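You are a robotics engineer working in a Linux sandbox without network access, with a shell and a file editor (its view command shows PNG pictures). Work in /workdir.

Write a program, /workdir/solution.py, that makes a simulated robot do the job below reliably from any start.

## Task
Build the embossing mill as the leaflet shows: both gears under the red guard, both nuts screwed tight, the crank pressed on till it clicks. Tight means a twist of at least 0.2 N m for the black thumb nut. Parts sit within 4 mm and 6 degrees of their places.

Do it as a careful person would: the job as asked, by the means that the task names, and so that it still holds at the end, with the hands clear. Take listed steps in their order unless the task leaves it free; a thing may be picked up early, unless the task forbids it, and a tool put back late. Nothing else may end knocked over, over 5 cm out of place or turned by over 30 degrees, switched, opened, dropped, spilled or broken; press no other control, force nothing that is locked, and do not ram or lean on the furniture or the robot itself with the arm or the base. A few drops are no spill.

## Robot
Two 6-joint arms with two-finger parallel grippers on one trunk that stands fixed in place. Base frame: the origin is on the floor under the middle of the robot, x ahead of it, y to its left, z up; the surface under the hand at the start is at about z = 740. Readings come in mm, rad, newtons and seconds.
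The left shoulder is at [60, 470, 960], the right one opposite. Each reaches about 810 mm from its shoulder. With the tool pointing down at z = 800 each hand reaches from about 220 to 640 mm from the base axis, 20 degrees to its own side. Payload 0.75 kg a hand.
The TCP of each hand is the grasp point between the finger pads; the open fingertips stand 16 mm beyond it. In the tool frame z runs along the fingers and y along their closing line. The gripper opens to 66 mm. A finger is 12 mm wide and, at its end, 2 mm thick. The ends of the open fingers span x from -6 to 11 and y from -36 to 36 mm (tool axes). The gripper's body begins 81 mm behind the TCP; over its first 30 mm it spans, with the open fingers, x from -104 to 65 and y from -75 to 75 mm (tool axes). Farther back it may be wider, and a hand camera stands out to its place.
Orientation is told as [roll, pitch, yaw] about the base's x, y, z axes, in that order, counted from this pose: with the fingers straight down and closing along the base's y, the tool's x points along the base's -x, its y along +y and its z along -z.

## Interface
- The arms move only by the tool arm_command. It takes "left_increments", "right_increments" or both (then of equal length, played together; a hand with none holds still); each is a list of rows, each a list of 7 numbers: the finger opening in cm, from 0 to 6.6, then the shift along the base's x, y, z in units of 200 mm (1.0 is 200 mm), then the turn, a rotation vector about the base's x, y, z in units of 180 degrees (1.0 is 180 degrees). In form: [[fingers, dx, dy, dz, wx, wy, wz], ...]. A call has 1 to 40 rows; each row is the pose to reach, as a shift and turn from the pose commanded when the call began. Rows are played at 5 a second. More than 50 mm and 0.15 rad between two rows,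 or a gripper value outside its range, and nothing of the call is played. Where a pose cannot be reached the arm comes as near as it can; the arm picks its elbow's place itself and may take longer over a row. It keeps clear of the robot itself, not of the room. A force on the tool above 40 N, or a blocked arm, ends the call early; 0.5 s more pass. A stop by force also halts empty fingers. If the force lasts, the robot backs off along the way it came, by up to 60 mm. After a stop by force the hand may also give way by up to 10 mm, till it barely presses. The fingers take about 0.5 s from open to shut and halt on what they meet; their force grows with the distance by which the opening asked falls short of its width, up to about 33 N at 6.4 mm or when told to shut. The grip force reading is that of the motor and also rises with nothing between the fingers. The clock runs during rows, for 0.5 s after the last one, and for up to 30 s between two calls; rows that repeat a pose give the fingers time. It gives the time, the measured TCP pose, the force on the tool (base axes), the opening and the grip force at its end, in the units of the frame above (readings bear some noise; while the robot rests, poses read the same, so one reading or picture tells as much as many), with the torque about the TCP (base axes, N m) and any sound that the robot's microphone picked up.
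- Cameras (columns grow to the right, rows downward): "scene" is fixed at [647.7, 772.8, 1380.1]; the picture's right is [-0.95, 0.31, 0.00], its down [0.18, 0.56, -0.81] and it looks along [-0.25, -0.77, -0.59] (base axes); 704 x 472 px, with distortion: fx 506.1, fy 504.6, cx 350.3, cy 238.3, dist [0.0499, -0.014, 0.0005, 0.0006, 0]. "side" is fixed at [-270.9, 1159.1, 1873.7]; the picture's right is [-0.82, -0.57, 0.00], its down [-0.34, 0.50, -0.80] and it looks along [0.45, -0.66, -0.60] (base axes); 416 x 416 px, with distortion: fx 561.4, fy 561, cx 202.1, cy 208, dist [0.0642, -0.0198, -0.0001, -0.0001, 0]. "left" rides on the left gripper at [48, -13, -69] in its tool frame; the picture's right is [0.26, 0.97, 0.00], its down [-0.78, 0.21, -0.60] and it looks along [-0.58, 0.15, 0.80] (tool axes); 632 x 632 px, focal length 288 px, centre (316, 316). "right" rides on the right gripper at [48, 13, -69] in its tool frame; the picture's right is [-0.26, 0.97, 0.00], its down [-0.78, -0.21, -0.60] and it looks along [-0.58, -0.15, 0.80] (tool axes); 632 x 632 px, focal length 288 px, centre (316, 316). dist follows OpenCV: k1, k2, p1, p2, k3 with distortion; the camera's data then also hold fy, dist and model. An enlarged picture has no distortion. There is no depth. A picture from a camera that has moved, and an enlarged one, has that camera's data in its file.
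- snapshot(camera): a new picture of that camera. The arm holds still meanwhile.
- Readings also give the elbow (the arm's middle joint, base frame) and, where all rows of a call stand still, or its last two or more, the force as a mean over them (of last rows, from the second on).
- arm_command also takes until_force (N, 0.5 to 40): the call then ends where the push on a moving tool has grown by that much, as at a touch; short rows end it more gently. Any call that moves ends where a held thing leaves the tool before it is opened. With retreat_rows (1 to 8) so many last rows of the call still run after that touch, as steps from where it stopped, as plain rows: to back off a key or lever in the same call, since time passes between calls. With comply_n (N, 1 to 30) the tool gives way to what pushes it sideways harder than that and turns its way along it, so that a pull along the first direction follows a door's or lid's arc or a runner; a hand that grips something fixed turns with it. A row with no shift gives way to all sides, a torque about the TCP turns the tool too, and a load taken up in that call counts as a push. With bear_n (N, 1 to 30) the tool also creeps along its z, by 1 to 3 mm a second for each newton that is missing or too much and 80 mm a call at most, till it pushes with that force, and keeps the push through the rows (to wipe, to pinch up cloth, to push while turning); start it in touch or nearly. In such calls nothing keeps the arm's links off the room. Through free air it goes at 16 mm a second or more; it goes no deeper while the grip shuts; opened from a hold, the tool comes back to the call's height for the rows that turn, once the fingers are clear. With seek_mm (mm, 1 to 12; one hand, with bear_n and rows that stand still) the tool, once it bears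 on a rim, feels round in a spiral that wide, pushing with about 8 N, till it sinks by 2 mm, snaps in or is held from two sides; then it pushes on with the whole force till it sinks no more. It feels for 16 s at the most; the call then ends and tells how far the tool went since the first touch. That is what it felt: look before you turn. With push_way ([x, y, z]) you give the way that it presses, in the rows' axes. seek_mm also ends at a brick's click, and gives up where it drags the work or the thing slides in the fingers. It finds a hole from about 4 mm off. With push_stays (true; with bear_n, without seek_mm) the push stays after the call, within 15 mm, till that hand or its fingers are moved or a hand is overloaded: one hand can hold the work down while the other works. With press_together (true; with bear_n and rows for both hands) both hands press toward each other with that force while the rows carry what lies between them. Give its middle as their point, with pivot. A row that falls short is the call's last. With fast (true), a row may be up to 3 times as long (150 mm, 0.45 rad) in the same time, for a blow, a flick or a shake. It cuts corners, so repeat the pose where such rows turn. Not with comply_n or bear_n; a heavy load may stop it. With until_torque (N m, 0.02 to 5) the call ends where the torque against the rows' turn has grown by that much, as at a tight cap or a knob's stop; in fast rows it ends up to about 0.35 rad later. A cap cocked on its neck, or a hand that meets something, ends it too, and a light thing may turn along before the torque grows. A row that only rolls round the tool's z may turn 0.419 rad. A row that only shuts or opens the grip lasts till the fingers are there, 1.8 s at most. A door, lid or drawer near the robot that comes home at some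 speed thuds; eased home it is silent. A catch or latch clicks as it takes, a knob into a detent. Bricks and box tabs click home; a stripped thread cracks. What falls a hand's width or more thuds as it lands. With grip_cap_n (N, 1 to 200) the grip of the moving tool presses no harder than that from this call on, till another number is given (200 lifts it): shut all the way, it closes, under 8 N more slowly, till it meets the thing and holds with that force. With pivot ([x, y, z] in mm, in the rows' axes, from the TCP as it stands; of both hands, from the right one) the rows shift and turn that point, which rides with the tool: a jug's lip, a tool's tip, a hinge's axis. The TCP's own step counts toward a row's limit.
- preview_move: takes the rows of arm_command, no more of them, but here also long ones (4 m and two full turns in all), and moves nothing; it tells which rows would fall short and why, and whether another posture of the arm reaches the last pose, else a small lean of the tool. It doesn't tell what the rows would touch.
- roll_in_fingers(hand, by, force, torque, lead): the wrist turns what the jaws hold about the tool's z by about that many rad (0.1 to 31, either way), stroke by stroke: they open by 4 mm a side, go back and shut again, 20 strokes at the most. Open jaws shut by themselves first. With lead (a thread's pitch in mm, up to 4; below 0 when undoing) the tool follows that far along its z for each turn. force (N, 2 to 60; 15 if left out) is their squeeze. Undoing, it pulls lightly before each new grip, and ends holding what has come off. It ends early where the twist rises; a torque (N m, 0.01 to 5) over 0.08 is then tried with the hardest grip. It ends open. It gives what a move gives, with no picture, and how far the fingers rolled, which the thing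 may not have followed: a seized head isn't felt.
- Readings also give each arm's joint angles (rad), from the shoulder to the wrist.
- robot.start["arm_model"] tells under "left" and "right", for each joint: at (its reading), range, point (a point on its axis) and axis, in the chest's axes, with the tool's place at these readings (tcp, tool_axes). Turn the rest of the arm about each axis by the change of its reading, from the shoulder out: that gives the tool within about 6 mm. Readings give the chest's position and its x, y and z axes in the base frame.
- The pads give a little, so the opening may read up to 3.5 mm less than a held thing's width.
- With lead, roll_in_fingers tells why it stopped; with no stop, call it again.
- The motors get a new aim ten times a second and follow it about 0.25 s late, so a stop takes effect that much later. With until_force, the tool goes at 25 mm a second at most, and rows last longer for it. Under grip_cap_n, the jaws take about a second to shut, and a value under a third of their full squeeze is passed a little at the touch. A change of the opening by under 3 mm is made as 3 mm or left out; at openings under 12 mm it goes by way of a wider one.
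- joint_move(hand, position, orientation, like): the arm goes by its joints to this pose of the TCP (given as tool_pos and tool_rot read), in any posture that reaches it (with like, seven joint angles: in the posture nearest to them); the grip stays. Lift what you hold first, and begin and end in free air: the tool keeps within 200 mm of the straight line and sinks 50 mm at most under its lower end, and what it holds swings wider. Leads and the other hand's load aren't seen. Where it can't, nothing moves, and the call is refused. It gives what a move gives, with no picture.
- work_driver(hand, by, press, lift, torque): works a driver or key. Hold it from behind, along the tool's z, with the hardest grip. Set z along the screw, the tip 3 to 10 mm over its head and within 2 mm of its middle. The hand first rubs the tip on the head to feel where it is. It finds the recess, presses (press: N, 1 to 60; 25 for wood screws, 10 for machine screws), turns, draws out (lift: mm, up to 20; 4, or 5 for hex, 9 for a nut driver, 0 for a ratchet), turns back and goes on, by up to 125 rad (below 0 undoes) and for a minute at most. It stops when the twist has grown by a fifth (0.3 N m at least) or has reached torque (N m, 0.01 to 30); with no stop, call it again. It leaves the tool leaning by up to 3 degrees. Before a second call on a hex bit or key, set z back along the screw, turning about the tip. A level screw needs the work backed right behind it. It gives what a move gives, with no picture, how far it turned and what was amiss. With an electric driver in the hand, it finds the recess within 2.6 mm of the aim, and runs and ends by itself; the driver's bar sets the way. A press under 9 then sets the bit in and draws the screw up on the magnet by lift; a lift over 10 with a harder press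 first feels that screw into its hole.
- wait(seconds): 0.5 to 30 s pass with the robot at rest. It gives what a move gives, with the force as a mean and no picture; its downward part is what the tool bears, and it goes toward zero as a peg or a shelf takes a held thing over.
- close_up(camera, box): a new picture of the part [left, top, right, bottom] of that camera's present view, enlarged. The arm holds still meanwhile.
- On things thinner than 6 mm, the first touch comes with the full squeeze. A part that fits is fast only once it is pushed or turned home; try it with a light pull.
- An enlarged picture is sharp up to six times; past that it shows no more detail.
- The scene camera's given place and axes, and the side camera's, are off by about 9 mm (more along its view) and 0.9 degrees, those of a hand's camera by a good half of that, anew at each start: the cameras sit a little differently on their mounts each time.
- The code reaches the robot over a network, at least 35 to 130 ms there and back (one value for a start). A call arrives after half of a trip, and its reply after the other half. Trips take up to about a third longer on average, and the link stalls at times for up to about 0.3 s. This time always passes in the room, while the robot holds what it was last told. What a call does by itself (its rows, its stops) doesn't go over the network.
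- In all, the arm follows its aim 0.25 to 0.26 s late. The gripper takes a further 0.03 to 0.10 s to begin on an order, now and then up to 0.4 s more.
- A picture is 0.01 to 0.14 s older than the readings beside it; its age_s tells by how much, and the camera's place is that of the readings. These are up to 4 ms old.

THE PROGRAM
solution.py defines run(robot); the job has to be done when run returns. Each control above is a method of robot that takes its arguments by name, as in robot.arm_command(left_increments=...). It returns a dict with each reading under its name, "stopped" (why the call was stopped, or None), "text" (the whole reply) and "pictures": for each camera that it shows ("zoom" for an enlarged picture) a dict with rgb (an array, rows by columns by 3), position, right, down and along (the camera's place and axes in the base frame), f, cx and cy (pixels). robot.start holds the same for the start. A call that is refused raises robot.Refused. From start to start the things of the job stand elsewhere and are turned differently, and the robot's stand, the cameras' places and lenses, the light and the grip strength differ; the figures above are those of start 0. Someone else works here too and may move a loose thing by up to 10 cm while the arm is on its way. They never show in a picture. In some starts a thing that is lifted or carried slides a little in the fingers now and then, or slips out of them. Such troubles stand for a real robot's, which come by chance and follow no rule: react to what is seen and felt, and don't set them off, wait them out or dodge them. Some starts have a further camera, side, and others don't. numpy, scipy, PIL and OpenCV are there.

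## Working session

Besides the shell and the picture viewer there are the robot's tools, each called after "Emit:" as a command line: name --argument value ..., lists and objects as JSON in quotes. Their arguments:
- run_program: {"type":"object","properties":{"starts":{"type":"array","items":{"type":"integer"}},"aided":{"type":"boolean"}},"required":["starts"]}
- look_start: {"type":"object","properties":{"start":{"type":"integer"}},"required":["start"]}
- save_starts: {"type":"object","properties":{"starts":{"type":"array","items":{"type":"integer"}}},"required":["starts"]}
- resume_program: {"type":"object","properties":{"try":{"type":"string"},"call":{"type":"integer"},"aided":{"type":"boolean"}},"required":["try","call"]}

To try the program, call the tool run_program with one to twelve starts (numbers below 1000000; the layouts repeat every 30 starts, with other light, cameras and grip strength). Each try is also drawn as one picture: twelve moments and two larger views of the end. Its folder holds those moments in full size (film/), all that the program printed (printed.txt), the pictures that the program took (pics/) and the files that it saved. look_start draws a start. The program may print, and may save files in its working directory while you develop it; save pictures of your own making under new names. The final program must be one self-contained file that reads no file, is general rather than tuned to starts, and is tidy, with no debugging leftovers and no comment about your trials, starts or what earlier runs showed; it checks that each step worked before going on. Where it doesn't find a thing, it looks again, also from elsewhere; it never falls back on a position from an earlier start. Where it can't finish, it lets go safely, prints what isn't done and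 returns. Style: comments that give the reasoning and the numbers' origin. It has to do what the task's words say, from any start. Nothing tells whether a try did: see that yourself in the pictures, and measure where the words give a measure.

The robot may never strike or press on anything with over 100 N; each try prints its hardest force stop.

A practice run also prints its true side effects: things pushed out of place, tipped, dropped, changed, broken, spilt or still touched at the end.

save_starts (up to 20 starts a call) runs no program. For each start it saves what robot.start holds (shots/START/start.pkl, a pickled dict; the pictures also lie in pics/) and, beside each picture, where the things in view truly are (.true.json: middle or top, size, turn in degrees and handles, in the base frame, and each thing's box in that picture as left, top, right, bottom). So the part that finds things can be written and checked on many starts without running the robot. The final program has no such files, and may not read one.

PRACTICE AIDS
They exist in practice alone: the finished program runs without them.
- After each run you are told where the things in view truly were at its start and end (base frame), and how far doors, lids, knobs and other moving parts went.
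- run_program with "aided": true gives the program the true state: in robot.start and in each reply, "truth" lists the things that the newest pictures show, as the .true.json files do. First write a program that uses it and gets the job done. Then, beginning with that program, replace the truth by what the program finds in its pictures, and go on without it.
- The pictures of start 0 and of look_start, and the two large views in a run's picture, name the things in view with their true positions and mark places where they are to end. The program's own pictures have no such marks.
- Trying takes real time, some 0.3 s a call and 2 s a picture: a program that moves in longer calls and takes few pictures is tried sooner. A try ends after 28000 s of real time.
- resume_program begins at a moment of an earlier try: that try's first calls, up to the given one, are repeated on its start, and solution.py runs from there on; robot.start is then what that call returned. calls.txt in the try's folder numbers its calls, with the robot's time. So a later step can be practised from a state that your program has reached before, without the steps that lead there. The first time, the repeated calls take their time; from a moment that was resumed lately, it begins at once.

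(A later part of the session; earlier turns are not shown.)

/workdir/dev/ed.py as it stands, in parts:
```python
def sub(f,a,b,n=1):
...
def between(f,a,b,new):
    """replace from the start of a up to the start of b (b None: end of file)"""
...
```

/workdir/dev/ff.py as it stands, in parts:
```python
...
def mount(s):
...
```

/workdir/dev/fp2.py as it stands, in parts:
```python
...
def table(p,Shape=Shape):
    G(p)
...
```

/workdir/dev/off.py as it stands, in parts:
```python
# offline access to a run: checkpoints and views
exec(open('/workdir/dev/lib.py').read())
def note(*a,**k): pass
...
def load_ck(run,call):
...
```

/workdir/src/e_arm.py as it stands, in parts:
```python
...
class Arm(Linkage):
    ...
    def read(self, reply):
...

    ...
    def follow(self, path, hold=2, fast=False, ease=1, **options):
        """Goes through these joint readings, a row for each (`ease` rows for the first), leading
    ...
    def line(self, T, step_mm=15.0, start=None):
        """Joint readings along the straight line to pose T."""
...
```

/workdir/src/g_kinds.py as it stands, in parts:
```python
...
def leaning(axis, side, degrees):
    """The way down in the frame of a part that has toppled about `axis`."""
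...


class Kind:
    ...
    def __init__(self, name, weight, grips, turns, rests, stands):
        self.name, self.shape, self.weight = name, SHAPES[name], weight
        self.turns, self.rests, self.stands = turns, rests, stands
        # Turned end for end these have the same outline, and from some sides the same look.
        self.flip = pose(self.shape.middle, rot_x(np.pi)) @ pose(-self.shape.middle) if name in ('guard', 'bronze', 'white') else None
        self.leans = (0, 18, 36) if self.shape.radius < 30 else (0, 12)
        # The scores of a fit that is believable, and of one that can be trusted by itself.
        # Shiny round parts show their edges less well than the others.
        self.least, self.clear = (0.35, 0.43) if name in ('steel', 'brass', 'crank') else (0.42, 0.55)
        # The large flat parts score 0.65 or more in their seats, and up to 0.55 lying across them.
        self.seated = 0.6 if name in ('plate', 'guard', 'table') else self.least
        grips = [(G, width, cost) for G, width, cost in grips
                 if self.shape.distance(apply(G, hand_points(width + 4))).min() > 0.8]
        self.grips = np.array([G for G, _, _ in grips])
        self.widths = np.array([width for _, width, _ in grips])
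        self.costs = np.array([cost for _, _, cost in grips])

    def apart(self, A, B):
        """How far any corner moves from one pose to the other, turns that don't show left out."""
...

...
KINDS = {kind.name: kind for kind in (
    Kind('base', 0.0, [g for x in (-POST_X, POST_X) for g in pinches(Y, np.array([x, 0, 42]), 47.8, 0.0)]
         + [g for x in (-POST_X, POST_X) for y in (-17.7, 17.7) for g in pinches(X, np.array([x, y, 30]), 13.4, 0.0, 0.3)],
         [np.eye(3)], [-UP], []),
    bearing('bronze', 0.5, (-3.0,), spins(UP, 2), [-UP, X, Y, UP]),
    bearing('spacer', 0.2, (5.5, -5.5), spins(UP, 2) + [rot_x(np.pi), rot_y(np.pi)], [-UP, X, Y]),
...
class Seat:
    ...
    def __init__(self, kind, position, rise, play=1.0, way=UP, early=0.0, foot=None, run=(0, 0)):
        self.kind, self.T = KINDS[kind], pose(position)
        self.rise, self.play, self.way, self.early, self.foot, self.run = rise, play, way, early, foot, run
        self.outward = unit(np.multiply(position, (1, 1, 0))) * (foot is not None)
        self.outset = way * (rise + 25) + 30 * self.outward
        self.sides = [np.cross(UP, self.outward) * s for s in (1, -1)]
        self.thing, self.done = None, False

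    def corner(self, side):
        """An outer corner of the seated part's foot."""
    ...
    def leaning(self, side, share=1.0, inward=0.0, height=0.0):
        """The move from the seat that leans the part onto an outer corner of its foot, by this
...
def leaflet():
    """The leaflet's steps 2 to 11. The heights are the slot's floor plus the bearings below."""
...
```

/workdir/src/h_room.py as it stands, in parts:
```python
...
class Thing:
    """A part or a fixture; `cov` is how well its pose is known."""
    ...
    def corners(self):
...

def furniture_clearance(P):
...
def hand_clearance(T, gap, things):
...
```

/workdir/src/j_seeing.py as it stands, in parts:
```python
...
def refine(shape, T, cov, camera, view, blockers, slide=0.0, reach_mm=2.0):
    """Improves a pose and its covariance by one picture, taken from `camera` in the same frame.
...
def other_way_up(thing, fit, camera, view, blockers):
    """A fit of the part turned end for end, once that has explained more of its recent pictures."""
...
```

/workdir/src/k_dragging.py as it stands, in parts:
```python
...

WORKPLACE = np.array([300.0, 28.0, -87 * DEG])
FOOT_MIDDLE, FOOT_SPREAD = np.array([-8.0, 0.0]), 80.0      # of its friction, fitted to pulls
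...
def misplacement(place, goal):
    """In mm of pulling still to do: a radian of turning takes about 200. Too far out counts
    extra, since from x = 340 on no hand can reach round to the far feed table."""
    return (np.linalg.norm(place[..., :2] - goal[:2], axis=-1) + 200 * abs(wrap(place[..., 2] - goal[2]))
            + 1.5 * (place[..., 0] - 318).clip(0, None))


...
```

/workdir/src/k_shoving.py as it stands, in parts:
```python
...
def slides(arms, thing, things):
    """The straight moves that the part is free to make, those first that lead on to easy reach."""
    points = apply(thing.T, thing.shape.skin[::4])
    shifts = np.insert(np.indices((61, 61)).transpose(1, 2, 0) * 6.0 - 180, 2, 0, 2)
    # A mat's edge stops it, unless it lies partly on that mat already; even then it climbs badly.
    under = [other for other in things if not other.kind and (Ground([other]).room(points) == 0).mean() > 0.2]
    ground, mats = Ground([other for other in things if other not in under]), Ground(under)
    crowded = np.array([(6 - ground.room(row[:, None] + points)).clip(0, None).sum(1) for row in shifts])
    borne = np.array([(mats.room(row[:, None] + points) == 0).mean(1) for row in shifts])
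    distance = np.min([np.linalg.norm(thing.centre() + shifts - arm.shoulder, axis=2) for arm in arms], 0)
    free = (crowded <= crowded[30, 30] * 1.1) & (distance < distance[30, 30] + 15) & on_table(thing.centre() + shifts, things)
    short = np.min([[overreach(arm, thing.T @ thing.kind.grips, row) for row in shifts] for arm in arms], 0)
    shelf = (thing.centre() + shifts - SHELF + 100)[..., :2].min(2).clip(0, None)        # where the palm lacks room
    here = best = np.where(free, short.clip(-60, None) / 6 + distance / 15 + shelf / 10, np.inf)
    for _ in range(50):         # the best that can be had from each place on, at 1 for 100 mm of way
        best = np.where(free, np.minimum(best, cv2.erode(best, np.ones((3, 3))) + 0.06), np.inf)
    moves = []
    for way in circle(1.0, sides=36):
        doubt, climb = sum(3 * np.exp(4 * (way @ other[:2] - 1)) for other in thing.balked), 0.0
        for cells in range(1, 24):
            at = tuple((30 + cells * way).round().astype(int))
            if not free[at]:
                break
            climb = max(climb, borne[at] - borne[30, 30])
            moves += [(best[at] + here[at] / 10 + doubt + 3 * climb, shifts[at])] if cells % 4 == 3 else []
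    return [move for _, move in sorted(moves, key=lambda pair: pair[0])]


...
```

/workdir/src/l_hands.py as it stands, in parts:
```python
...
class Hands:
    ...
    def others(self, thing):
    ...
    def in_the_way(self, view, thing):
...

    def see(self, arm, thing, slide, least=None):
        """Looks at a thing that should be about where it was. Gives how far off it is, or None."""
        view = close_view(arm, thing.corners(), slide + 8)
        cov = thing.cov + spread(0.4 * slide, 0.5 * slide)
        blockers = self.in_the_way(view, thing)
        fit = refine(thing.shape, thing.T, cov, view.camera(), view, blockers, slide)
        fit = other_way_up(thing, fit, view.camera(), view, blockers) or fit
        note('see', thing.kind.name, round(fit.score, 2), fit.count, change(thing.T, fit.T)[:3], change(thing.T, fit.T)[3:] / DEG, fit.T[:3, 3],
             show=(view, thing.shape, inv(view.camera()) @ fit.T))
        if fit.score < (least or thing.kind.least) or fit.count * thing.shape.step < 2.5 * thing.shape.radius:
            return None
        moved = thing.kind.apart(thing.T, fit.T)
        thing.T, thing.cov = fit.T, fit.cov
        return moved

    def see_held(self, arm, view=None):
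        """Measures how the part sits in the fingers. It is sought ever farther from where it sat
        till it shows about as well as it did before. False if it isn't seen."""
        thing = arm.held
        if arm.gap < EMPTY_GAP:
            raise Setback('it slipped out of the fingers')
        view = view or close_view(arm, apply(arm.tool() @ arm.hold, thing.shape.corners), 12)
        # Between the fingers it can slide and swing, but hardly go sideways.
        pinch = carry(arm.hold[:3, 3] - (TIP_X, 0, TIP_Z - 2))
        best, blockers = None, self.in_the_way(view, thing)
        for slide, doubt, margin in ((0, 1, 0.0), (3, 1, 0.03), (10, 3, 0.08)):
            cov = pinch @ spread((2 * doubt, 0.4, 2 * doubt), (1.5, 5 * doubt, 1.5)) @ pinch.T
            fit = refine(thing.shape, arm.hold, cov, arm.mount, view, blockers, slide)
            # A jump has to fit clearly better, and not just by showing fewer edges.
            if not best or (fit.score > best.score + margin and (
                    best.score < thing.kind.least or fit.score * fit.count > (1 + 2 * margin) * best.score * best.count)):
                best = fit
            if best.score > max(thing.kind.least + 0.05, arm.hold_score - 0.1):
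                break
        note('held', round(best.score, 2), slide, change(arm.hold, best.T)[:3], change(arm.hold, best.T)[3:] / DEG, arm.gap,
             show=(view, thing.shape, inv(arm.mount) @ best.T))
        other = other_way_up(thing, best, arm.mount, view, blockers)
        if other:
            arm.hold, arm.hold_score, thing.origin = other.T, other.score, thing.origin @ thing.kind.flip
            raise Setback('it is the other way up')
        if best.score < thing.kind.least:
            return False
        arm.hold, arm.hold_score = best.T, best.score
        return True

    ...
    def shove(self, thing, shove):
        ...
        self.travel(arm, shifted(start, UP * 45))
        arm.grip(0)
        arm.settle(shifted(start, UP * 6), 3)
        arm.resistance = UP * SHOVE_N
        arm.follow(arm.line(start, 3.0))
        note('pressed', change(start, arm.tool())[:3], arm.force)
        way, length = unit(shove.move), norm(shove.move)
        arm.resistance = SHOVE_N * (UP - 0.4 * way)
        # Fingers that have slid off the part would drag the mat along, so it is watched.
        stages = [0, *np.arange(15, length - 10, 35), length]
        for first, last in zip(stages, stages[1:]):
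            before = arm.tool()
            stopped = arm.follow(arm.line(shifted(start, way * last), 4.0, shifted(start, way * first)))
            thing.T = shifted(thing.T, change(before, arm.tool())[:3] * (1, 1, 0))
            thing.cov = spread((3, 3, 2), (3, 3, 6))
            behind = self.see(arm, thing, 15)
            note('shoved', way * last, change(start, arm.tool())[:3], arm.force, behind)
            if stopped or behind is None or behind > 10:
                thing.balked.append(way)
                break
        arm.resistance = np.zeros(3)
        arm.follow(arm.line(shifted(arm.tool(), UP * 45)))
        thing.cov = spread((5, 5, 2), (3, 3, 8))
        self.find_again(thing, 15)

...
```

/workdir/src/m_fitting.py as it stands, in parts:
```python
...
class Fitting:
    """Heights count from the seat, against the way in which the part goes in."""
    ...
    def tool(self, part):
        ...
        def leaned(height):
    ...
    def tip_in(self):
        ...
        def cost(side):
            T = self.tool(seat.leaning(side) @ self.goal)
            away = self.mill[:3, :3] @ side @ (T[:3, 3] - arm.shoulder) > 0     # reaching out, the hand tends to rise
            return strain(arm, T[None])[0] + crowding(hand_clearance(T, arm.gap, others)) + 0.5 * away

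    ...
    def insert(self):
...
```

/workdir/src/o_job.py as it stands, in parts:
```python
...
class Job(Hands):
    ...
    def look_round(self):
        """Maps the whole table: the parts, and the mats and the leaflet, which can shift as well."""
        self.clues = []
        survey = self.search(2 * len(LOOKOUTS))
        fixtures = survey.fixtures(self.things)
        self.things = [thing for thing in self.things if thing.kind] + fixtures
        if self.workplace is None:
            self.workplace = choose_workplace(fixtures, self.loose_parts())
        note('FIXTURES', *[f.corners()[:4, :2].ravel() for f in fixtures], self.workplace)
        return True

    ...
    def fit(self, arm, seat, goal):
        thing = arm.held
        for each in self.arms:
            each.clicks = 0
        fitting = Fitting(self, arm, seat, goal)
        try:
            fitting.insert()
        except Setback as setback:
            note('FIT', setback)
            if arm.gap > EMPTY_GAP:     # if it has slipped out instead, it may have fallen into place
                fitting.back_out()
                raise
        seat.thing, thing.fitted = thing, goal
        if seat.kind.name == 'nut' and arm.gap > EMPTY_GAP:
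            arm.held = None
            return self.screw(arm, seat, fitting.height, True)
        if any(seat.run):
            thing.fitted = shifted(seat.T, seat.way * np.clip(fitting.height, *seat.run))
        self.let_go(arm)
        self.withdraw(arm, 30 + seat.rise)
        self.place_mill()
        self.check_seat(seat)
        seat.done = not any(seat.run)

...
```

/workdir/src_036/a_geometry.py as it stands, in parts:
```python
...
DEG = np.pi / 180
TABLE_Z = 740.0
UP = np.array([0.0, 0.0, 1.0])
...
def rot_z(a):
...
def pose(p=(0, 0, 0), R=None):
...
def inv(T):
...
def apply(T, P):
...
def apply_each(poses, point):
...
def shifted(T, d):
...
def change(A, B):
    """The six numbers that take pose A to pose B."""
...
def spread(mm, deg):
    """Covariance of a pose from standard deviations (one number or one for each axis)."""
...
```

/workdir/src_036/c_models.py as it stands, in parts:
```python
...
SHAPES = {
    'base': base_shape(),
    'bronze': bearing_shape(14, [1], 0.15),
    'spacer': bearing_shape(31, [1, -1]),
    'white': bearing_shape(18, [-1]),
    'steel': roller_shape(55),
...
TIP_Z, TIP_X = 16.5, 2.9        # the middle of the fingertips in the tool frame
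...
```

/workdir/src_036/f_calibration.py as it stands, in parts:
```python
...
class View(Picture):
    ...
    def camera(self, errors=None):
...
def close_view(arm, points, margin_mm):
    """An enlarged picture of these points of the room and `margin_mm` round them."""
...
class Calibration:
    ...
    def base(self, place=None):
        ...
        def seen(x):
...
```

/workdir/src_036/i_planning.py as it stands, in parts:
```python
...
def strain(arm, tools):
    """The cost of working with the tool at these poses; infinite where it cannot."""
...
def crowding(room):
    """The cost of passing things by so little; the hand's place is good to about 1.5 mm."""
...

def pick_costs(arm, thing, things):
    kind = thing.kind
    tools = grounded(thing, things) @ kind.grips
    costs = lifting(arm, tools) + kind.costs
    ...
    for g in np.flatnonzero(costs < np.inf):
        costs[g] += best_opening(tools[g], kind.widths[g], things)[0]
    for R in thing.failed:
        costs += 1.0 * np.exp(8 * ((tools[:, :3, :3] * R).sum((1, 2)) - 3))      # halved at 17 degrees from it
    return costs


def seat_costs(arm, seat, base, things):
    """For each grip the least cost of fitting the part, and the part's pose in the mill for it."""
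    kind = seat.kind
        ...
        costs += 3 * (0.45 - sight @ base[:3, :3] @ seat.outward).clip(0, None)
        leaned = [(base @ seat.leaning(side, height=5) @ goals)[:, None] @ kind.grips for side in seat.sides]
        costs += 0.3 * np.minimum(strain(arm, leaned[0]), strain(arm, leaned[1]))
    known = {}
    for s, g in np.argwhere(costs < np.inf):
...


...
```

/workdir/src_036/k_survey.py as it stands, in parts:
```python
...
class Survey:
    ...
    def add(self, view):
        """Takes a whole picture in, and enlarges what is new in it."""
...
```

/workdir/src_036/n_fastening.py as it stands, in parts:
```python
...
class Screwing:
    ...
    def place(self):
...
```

```bash
cd /workdir; cat > /tmp/e2.py <<'E'
import sys; sys.path.insert(0,'/workdir/dev')
from ed import *
sub('src/o_job.py','''        fixtures = survey.fixtures(self.things)
        self.things = [thing for thing in self.things if thing.kind] + fixtures
''','''        self.things = [thing for thing in self.things if thing.kind]
        fixtures = survey.fixtures(self.things)
        self.things += fixtures
''')
sub('src/g_kinds.py','''        # Shiny round parts show their edges less well than the others.
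        self.least, self.clear = (0.35, 0.43) if name in ('steel', 'brass', 'crank') else (0.42, 0.55)
''','''        # Shiny round parts show their edges less well than the others, and the red guard better.
        self.least, self.clear = (0.35, 0.43) if name in ('steel', 'brass', 'crank') else (0.42, 0.55)
        if name == 'guard':
            self.least = self.clear = 0.61
''')
sub('src/g_kinds.py',"self.seated = 0.6 if name in ('plate', 'guard', 'table') else self.least","self.seated = 0.61 if name in ('plate', 'guard', 'table') else self.least")
sub('src/g_kinds.py','''        self.thing, self.done = None, False
''','''        self.thing, self.done = None, False
        self.failed = []            # the hand's turns in fittings that came to nothing
''')
sub('src/i_planning.py','''    for R in thing.failed:
        costs += 1.0 * np.exp(8 * ((tools[:, :3, :3] * R).sum((1, 2)) - 3))      # halved at 17 degrees from it
    return costs
''','''    return costs + likeness(tools, thing.failed)


def leaning_strain(arm, tools):
    """Leaned toward the robot, the camera can come down behind the edge of its stand."""
    eyes = apply_each(tools, arm.mount[:3, 3])
    sights = eyes[..., None, :] + (tools[..., :3, 3] - eyes)[..., None, :] * np.linspace(0, 0.6, 7)[:, None] - 15 * UP
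    return 0.3 * strain(arm, tools) + 0.1 * (12 - furniture_clearance(sights).min(-1)).clip(0, None)
''')
sub('src/i_planning.py','''def pick_costs(''','''def likeness(tools, failures):
    """The cost of turning the hand as in an attempt that failed: 1, and half of it 17 degrees off."""
    return sum(np.exp(8 * ((tools[..., :3, :3] * R).sum((-1, -2)) - 3)) for R in failures)


def pick_costs(''')
sub('src/i_planning.py','''        leaned = [(base @ seat.leaning(side, height=5) @ goals)[:, None] @ kind.grips for side in seat.sides]
        costs += 0.3 * np.minimum(strain(arm, leaned[0]), strain(arm, leaned[1]))
''','''        costs += np.minimum(*(leaning_strain(arm, (base @ seat.leaning(side) @ goals)[:, None] @ kind.grips) for side in seat.sides))
    costs += 0.5 * likeness(tools, seat.failed)
''')
sub('src/m_fitting.py',"return strain(arm, T[None])[0] + crowding(hand_clearance(T, arm.gap, others)) + 0.5 * away","return 3 * leaning_strain(arm, T[None])[0] + crowding(hand_clearance(T, arm.gap, others)) + 0.3 * away")
sub('src/o_job.py','''        fitting = Fitting(self, arm, seat, goal)
''','''        seat.failed.append((self.base.T @ goal @ inv(arm.hold))[:3, :3])     # it only counts if there is a next time
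        fitting = Fitting(self, arm, seat, goal)
''')
# shove
between('src/l_hands.py','    def see(self, arm, thing, slide, least=None):','    def see_held(','''    def sight(self, arm, thing, slide):
        """The best fit of a thing within `slide` mm of where it was."""
        view = close_view(arm, thing.corners(), slide + 8)
        cov = thing.cov + spread(0.4 * slide, 0.5 * slide)
        blockers = self.in_the_way(view, thing)
        fit = refine(thing.shape, thing.T, cov, view.camera(), view, blockers, slide)
        fit = other_way_up(thing, fit, view.camera(), view, blockers) or fit
        note('see', thing.kind.name, round(fit.score, 2), fit.count, change(thing.T, fit.T)[:3], change(thing.T, fit.T)[3:] / DEG, fit.T[:3, 3],
             show=(view, thing.shape, inv(view.camera()) @ fit.T))
        return fit

    def see(self, arm, thing, slide, least=None):
        """Looks at a thing that should be about where it was. Gives how far off it is, or None."""
        fit = self.sight(arm, thing, slide)
        if fit.score < (least or thing.kind.least) or fit.count * thing.shape.step < 2.5 * thing.shape.radius:
            return None
        moved = thing.kind.apart(thing.T, fit.T)
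        thing.T, thing.cov = fit.T, fit.cov
        return moved

''')
between('src/l_hands.py',"        # Fingers that have slid off the part would drag","        arm.resistance = np.zeros(3)\n        arm.follow(arm.line(shifted(arm.tool(), UP * 45)))",'''        # Fingers that have slid off the part would drag the mat along, so it is watched. They
        # hide most of it, and it may turn under them.
        tips = apply(arm.tool(), (TIP_X, 0, TIP_Z))
        spot, stages = apply(inv(thing.T), tips), [0, *np.arange(15, length - 10, 35), length]
        for first, last in zip(stages, stages[1:]):
            stopped = arm.follow(arm.line(shifted(start, way * last), 4.0, shifted(start, way * first)))
            now = apply(arm.tool(), (TIP_X, 0, TIP_Z))
            thing.T, thing.cov = shifted(thing.T, (now - apply(thing.T, spot)) * (1, 1, 0)), spread((3, 3, 2), (3, 3, 6))
            fit = self.sight(arm, thing, 15)
            thing.T = fit.T if fit.score > thing.kind.least else thing.T
            behind = (now - apply(thing.T, spot))[:2] @ way[:2] > 9 or (fit.count > 25 and fit.score < thing.kind.least - 0.1)
            note('shoved', way * last, now - tips, arm.force, now - apply(thing.T, spot), behind)
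            if stopped or behind or now[2] < tips[2] - 7:
                thing.balked += [way] if first < 20 else []
                break
''')
sub('src/k_shoving.py','''            moves += [(best[at] + here[at] / 10 + doubt + 3 * climb, shifts[at])] if cells % 4 == 3 else []
''','''            if cells % 4 == 3 and best[at] < best[30, 30] - 0.02 * cells:
                moves.append((best[at] + here[at] / 10 + doubt + 3 * climb, shifts[at]))
''')
sub('src/k_dragging.py','WORKPLACE = np.array([300.0, 28.0, -87 * DEG])','WORKPLACE = np.array([306.0, 26.0, -88 * DEG])')
sub('src/k_dragging.py','''Too far out counts
    extra, since from x = 340 on no hand can reach round to the far feed table."""''','''Beyond x = 340 no
    hand can reach round to the far feed table, so being too far out counts extra."""''')
sub('src/k_dragging.py','(place[..., 0] - 318)','(place[..., 0] - 320)')
E
python3 /tmp/e2.py; cat > dev/wp2.py <<'E'
exec(open('/workdir/dev/off.py').read())
job=load_ck('runs/037_start183',337)
seats=leaflet(); print([np.round(a.mount[:3,3]) for a in job.arms])
for x in (270,280,290,300,310):
  for ang in (-85,):
    B=pose((x,10,TABLE_Z),rot_z(ang*DEG)); things=[Thing(SHAPES['base'],B,KINDS['base'])]+[Thing(s.kind.shape,B@s.T,s.kind) for s in seats[:13]]
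    s=seats[13]
    for a in job.arms[:1]:
        c,g=seat_costs(a,s,B,things); seen=set(); 
        for k in np.argsort(c):
            T=B@g[k]@s.kind.grips[k]; key=(s.kind.widths[k],tuple(np.round(T[:3,2],1)))
            if key in seen: continue
            seen.add(key)
            L=[B@s.leaning(sd)@g[k]@s.kind.grips[k] for sd in s.sides]
            print(x,a.name,round(c[k],2),s.kind.widths[k],np.round(T[:3,2],2),np.round(T[:3,0],1),np.round((inv(B)@T)[1,3]),[np.round(apply(l,a.mount[:3,3])) for l in L],[round(hand_clearance(l,50,[]),1) for l in L])
            if len(seen)==3: break
E
python3 dev/wp2.py; grep -n "PALM" src/c_models.py | head
```

```text
[array([ 47., -13., -65.]), array([ 51.,  15., -61.])]
270 left 3.94 58.0 [ 0.19  0.02 -0.98] [-1.  -0.1 -0.2] -49.0 [array([139., -35., 864.]), array([135.,   6., 868.])] [-1.9, -5.2]
270 left inf 7.2 [-0.88  0.48  0.  ] [0.5 0.9 0. ] -26.0 [array([309., -29., 845.]), array([306.,  -1., 855.])] [-1.5, 20.0]
270 left inf 7.2 [-0.95  0.3   0.  ] [-0.3 -1.   0. ] -22.0 [array([288., -88., 802.]), array([283., -70., 833.])] [3.8, 20.0]
280 left 2.13 58.0 [ 0.19  0.02 -0.98] [1.  0.1 0.2] -55.0 [array([226.,  -7., 904.]), array([223.,  43., 899.])] [-0.9, -7.0]
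280 left 2.37 58.0 [-0. -0. -1.] [-1.  -0.1  0. ] -63.0 [array([145., -37., 873.]), array([141.,   7., 877.])] [1.7, -3.2]
280 left inf 7.2 [-0.88  0.48  0.  ] [0.5 0.9 0. ] -26.0 [array([319., -29., 845.]), array([316.,  -1., 855.])] [-1.5, 20.0]
290 left 1.71 58.0 [ 0.  0. -1.] [-1.  -0.1 -0. ] -63.0 [array([155., -37., 873.]), array([151.,   7., 877.])] [4.9, 1.2]
290 left 2.03 58.0 [ 0.19  0.02 -0.98] [1.  0.1 0.2] -65.0 [array([227.,  -7., 901.]), array([223.,  42., 897.])] [-2.5, -7.0]
290 left inf 7.2 [-0.88  0.48  0.  ] [0.5 0.9 0. ] -26.0 [array([329., -29., 845.]), array([326.,  -1., 855.])] [-1.5, 20.0]
300 left 1.31 58.0 [ 0.  0. -1.] [-1.  -0.1 -0. ] -63.0 [array([165., -37., 873.]), array([161.,   7., 877.])] [10.3, 4.0]
300 left 1.84 58.0 [ 0.19  0.02 -0.98] [-1.  -0.1 -0.2] -59.0 [array([159., -35., 861.]), array([155.,   4., 866.])] [3.0, -2.0]
300 left inf 7.2 [-0.88  0.48  0.  ] [0.5 0.9 0. ] -26.0 [array([339., -29., 845.]), array([336.,  -1., 855.])] [-1.5, 20.0]
310 left 0.9 58.0 [-0. -0. -1.] [-1.  -0.1  0. ] -63.0 [array([175., -37., 873.]), array([171.,   7., 877.])] [15.7, 9.1]
310 left 1.44 58.0 [ 0.19  0.02 -0.98] [-1.  -0.1 -0.2] -59.0 [array([169., -35., 861.]), array([165.,   4., 866.])] [3.0, 3.0]
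310 left inf 7.2 [-0.88  0.48  0.  ] [0.5 0.9 0. ] -26.0 [array([349., -29., 845.]), array([346.,  -1., 855.])] [-1.5, 20.0]
102:PALM = Shape([box((-24, 30), (-75, 75), (-104, -80)), box((-32, 30), (-32, 32), (-222, -104)),
```

```bash
cd /workdir && wc -l src/*.py && cat dev/build.py && python3 dev/build.py dev/x_full.py && python3 dev/lint.py; ls runs | tail -15; df -h /workdir | tail -1
```

```text
   109 src/a_geometry.py
   156 src/b_shapes.py
   103 src/c_models.py
   168 src/d_vision.py
   252 src/e_arm.py
   131 src/f_calibration.py
   196 src/g_kinds.py
   154 src/h_room.py
   198 src/i_planning.py
   118 src/j_seeing.py
    84 src/j_topview.py
    96 src/k_dragging.py
    97 src/k_shoving.py
   157 src/k_survey.py
   382 src/l_hands.py
   196 src/m_fitting.py
   133 src/n_fastening.py
   382 src/o_job.py
  3112 total
import glob,os,sys
def source(upto='z'):
    return '\n\n'.join(open(f).read() for f in sorted(glob.glob('/workdir/src/*.py')) if os.path.basename(f)[0]<=upto)
def load(g,upto='z'):
    for f in sorted(glob.glob('/workdir/src/*.py')):
        if os.path.basename(f)[0]<=upto: exec(compile(open(f).read(),f,'exec'),g)
if __name__=='__main__':
    s=source()
    for f in sys.argv[1:]: s+='\n\n'+open(f).read()
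    open('/workdir/solution.py','w').write(s); compile(s,'solution.py','exec')
undefined set()
unknown attrs set()
unused {'SURVEYS'} {'persistent_id', 'persistent_load'}
036_start192
036_start193
036_start194
036_start203
036_start205
037_start180
037_start183
037_start184
037_start190
037_start192
037_start193
037_start194
037_start199
037_start203
037_start205
/dev/vda        252G  7.6G   74G  10% /
```

```bash
cd /workdir && cat src/k_dragging.py && cat dev/x_full.py
```

```text
# ----------------------------------------------------------------------------------------
# The base is too heavy to lift, and mostly stands beyond where a hand can work from straight
# above. So it is first slid to a place that both arms reach, with the crank's end to the right.
# Pulled by a post it swings round like a trailer, so pulls at the two ends also turn it.
# ----------------------------------------------------------------------------------------

WORKPLACE = np.array([306.0, 26.0, -88 * DEG])
FOOT_MIDDLE, FOOT_SPREAD = np.array([-8.0, 0.0]), 80.0      # of its friction, fitted to pulls
# Its friction is about 19 N, of which the wrist's lead makes up for 11. The joints' friction adds
# up to 18 N to the force reading, which stops the arm at 40 N: so pulls are slow.
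DRAG_N, DRAG_ROW_MM = 11.0, 2.0
ELBOW_ROOM = 45.0       # parts nearer than this to the workplace are cleared away
FOOTPRINT = rounded((-84, 64), (-72, 72), 8.3)
FOOTPRINT = np.vstack([FOOTPRINT[::2]] + [np.linspace(a, b, 8)[1:-1] for a, b in
                                          zip(FOOTPRINT[4::5], np.roll(FOOTPRINT, -5, 0)[::5])])


def flat_turn(points, heading):
    c, s = np.cos(heading), np.sin(heading)
    return np.stack([c * points[..., 0] - s * points[..., 1], s * points[..., 0] + c * points[..., 1]], -1)


def dragged(place, pin, step, middle=FOOT_MIDDLE, radius=FOOT_SPREAD):
    """A thing's place (x, y, heading) after its point `pin` has been moved by a short step."""
    lever = flat_turn(pin - middle, place[..., 2])
    turn = (lever[..., 0] * step[..., 1] - lever[..., 1] * step[..., 0]) / (radius ** 2 + (lever ** 2).sum(-1))
    at = place[..., :2] + flat_turn(pin, place[..., 2]) + step
    heading = place[..., 2] + turn
    return np.concatenate([at - flat_turn(pin, heading), heading[..., None]], -1)


def choose_workplace(fixtures, parts):
    """Near the usual one, clear of the mats, and where the fewest parts have to be moved."""
    def cost(place):
        rim = place[:2] + flat_turn(FOOTPRINT, place[2])
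        area = Ground([Thing(SHAPES['base'], pose((*place[:2], TABLE_Z), rot_z(place[2])))])
        crowd = sum(area.room(part.corners()).min() < ELBOW_ROOM for part in parts)
        return 3 * max(14 - mats.room(rim).min(), 0) + 8 * crowd + 0.5 * norm(place - WORKPLACE)

    mats = Ground(fixtures)
    return min((WORKPLACE + (x, y, 0) for x in (-24, -16, -8, 0, 8) for y in (-20, -10, 0, 10)), key=cost)


def misplacement(place, goal):
    """In mm of pulling still to do: a radian of turning takes about 200. Beyond x = 340 no
    hand can reach round to the far feed table, so being too far out counts extra."""
    return (np.linalg.norm(place[..., :2] - goal[:2], axis=-1) + 200 * abs(wrap(place[..., 2] - goal[2]))
            + 1.5 * (place[..., 0] - 320).clip(0, None))


def plan_pulls(place, goal, arms, ground, stalled):
    """Pulls to begin with, best first: (what its series leaves to do, pin, step, count of steps).
    The first pull is to differ from the `stalled` steps."""
    pins = np.repeat([(POST_X, 0.0), (-POST_X, 0.0)], 24, 0)
    steps = np.tile(circle(10.0, sides=24), (2, 1))
    shoulders = np.array([arm.shoulder[:2] for arm in arms])

    def room(places):
        return ground.room(places[..., None, :2] + flat_turn(FOOTPRINT, places[..., None, 2])).min(-1)

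    def reach(places):
        return (places[..., :2] + flat_turn(pins, places[..., 2]))[..., None, :] - shoulders

    def search(opening):
        """A beam search through the series that open with one of these pulls."""
        beam, paid, firsts = place[None], np.zeros(1), None
        for _ in range(7):
            places = np.repeat(beam[:, None], 48, 1)
            allowed = (np.linalg.norm(reach(places), axis=-1) < 715) & (opening[:, None] | (firsts is not None))
            cost = np.repeat(paid[:, None], 48, 1) + 12
            cost += sum(25 * np.exp(steps @ step / 8 - 12.5) for step in stalled if firsts is None)
            least = np.minimum(room(beam), 8)[:, None] - 1
            found = []
            for count in range(1, 23):
                places = dragged(places, pins, steps)
                spare, ways = room(places), reach(places)
                far, radial = np.linalg.norm(ways, axis=-1), abs((unit(ways) * unit(steps)[:, None]).sum(-1))
                allowed &= (far < 715) & ((spare >= least) & (places[..., 0] > 262))[..., None]
                # A stretched arm shows the most friction when it moves along its own length.
                cost = cost + 0.5 + 0.3 * (18 - spare).clip(0, None) + ((0.02 + 0.04 * radial) * (far - 590).clip(0, None)).min(-1)
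                parent, pull = np.nonzero(allowed.any(-1))
                first = pull * 100 + count if firsts is None else firsts[parent]
                found.append((places[parent, pull], cost[parent, pull], first))
            places, cost, first = (np.concatenate(column) for column in zip(*found))
            if not len(cost):
                return
            order = np.argsort(cost + misplacement(places, goal))
            cells = np.c_[places[order, :2] / 25, wrap(places[order, 2]) / 0.2].round()
            order = order[np.sort(np.unique(cells, axis=0, return_index=True)[1])][:60]
            beam, paid, firsts = places[order], cost[order], first[order]
            yield from zip(paid + 2 * misplacement(beam, goal), misplacement(beam, goal), firsts)

    best = {}
    for _, left, first in sorted([*search(pins[:, 0] > 0), *search(pins[:, 0] < 0)]):
        best.setdefault(first, left)
    return [(left, pins[first // 100], steps[first // 100], first % 100) for first, left in best.items()]
import os,pickle,sys,time,json,traceback,resource
np.set_printoptions(suppress=True,linewidth=250,precision=1,floatmode='fixed')
START=int(os.getcwd().split('start')[-1].split('_')[0]); LOG=open('log.txt','w'); os.makedirs('fit',exist_ok=True)
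class Counted:
    calls=0; clock=0
    def __init__(s,robot): s.r=robot; s.start=robot.start; s.Refused=robot.Refused
    def __getattr__(s,k):
        f=getattr(s.r,k)
        def g(**kw):
            Counted.calls+=1; r=f(**kw); Counted.last=r; Counted.clock=r.get('clock',Counted.clock)
            if k not in('snapshot','close_up'):
                t=said(r)
                if t: note('    SAID',k,t[:300])
            return r
        return g
NSHOW=[0]; SURVEYS={}
def note(*a,show=None,trace=False,survey=None):
    tag=''
    if show and show[2] is not None:
        view,shape,T=show; img=np.ascontiguousarray(view.rgb[:,:,::-1]); _,_,uv,n=outline(shape,T,view,view.fingers())
        for p,b in zip(uv,n):
            t=np.array([b[1],-b[0]])*2; cv2.line(img,tuple(np.round((p-t)*16).astype(int)),tuple(np.round((p+t)*16).astype(int)),(0,255,0),1,cv2.LINE_AA,4)
        NSHOW[0]+=1; tag=f'#{NSHOW[0]}'; cv2.imwrite(f'fit/{NSHOW[0]:03d}.jpg',img,[cv2.IMWRITE_JPEG_QUALITY,80])
    if trace: tag=' @'+'>'.join(f.name for f in traceback.extract_tb(sys.exc_info()[2])[1:] if f.name!='<lambda>')
    if survey: tag=f'cpu {time.process_time():.0f}'
    print(f'{Counted.calls}',*[round(float(x),2) if isinstance(x,(float,np.floating)) else x for x in a],tag,file=LOG,flush=True)
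def said(r): return ' | '.join(l for l in r['text'].split('\n') if l.strip() and not l.startswith(('left_','right_','chest','clock','left j','right j','stops so far'))).strip()
class Saver(pickle.Pickler):
    def persistent_id(s,o):
        if isinstance(o,Counted): return 'robot'
        if isinstance(o,Kind): return 'kind '+o.name
        if isinstance(o,Shape):
            for k,v in SHAPES.items():
                if v is o: return 'shape '+k
        if isinstance(o,type) and o.__name__ in globals() and globals()[o.__name__] is o: return 'class '+o.__name__
def checkpoint(job,name):
    Saver(open(f'ck_{Counted.calls}.pkl','wb')).dump(job); note('CHECKPOINT',name,Counted.clock,'cpu',round(time.process_time()),'MB',resource.getrusage(resource.RUSAGE_SELF).ru_maxrss//1024)
def restore(robot,path):
    class L(pickle.Unpickler):
        def persistent_load(s,p): return robot if p=='robot' else {'kind':KINDS,'shape':SHAPES,'class':globals()}[p.split()[0]][p.split()[1]]
    Counted.calls=int(path.split('ck_')[1][:-4]); return L(open(path,'rb')).load()
_View=View.__init__; VLOG=open('views.txt','w')
def _logged(s,arm,data):
    _View(s,arm,data); print(json.dumps(dict(c=Counted.calls,arm=arm.name,q=list(s.q),gap=s.gap,f=s.f,centre=list(s.centre),errors=list(arm.errors),mount=arm.mount.tolist())),file=VLOG,flush=True)
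View.__init__=_logged
_run=run
def run(robot):
    robot=Counted(robot)
    try:
        if robot.start.get('clock',1)==0:
            pickle.dump({k:v for k,v in robot.start.items()},open('start.pkl','wb')); _run(robot)
        else:
            path=json.load(open('/workdir/dev/resume.json'))[str(START)]; job=restore(robot,path)
            robot.start=pickle.load(open(os.path.dirname(path)+'/start.pkl','rb')); pickle.dump(robot.start,open('start.pkl','wb'))
            try:
                if job.busy: job.busy.rest()
                if not job.seats[0].thing: job.persist(job.slide_base,24); checkpoint(job,'dragged')
                job.assemble(); print('built')
            except Setback as e: print('Stopped',e)
            finally: job.leave()
    except Exception:
        note('EXC',traceback.format_exc()[-1200:]); print('EXC')
    note('END',Counted.clock,'cpu',round(time.process_time()))
```

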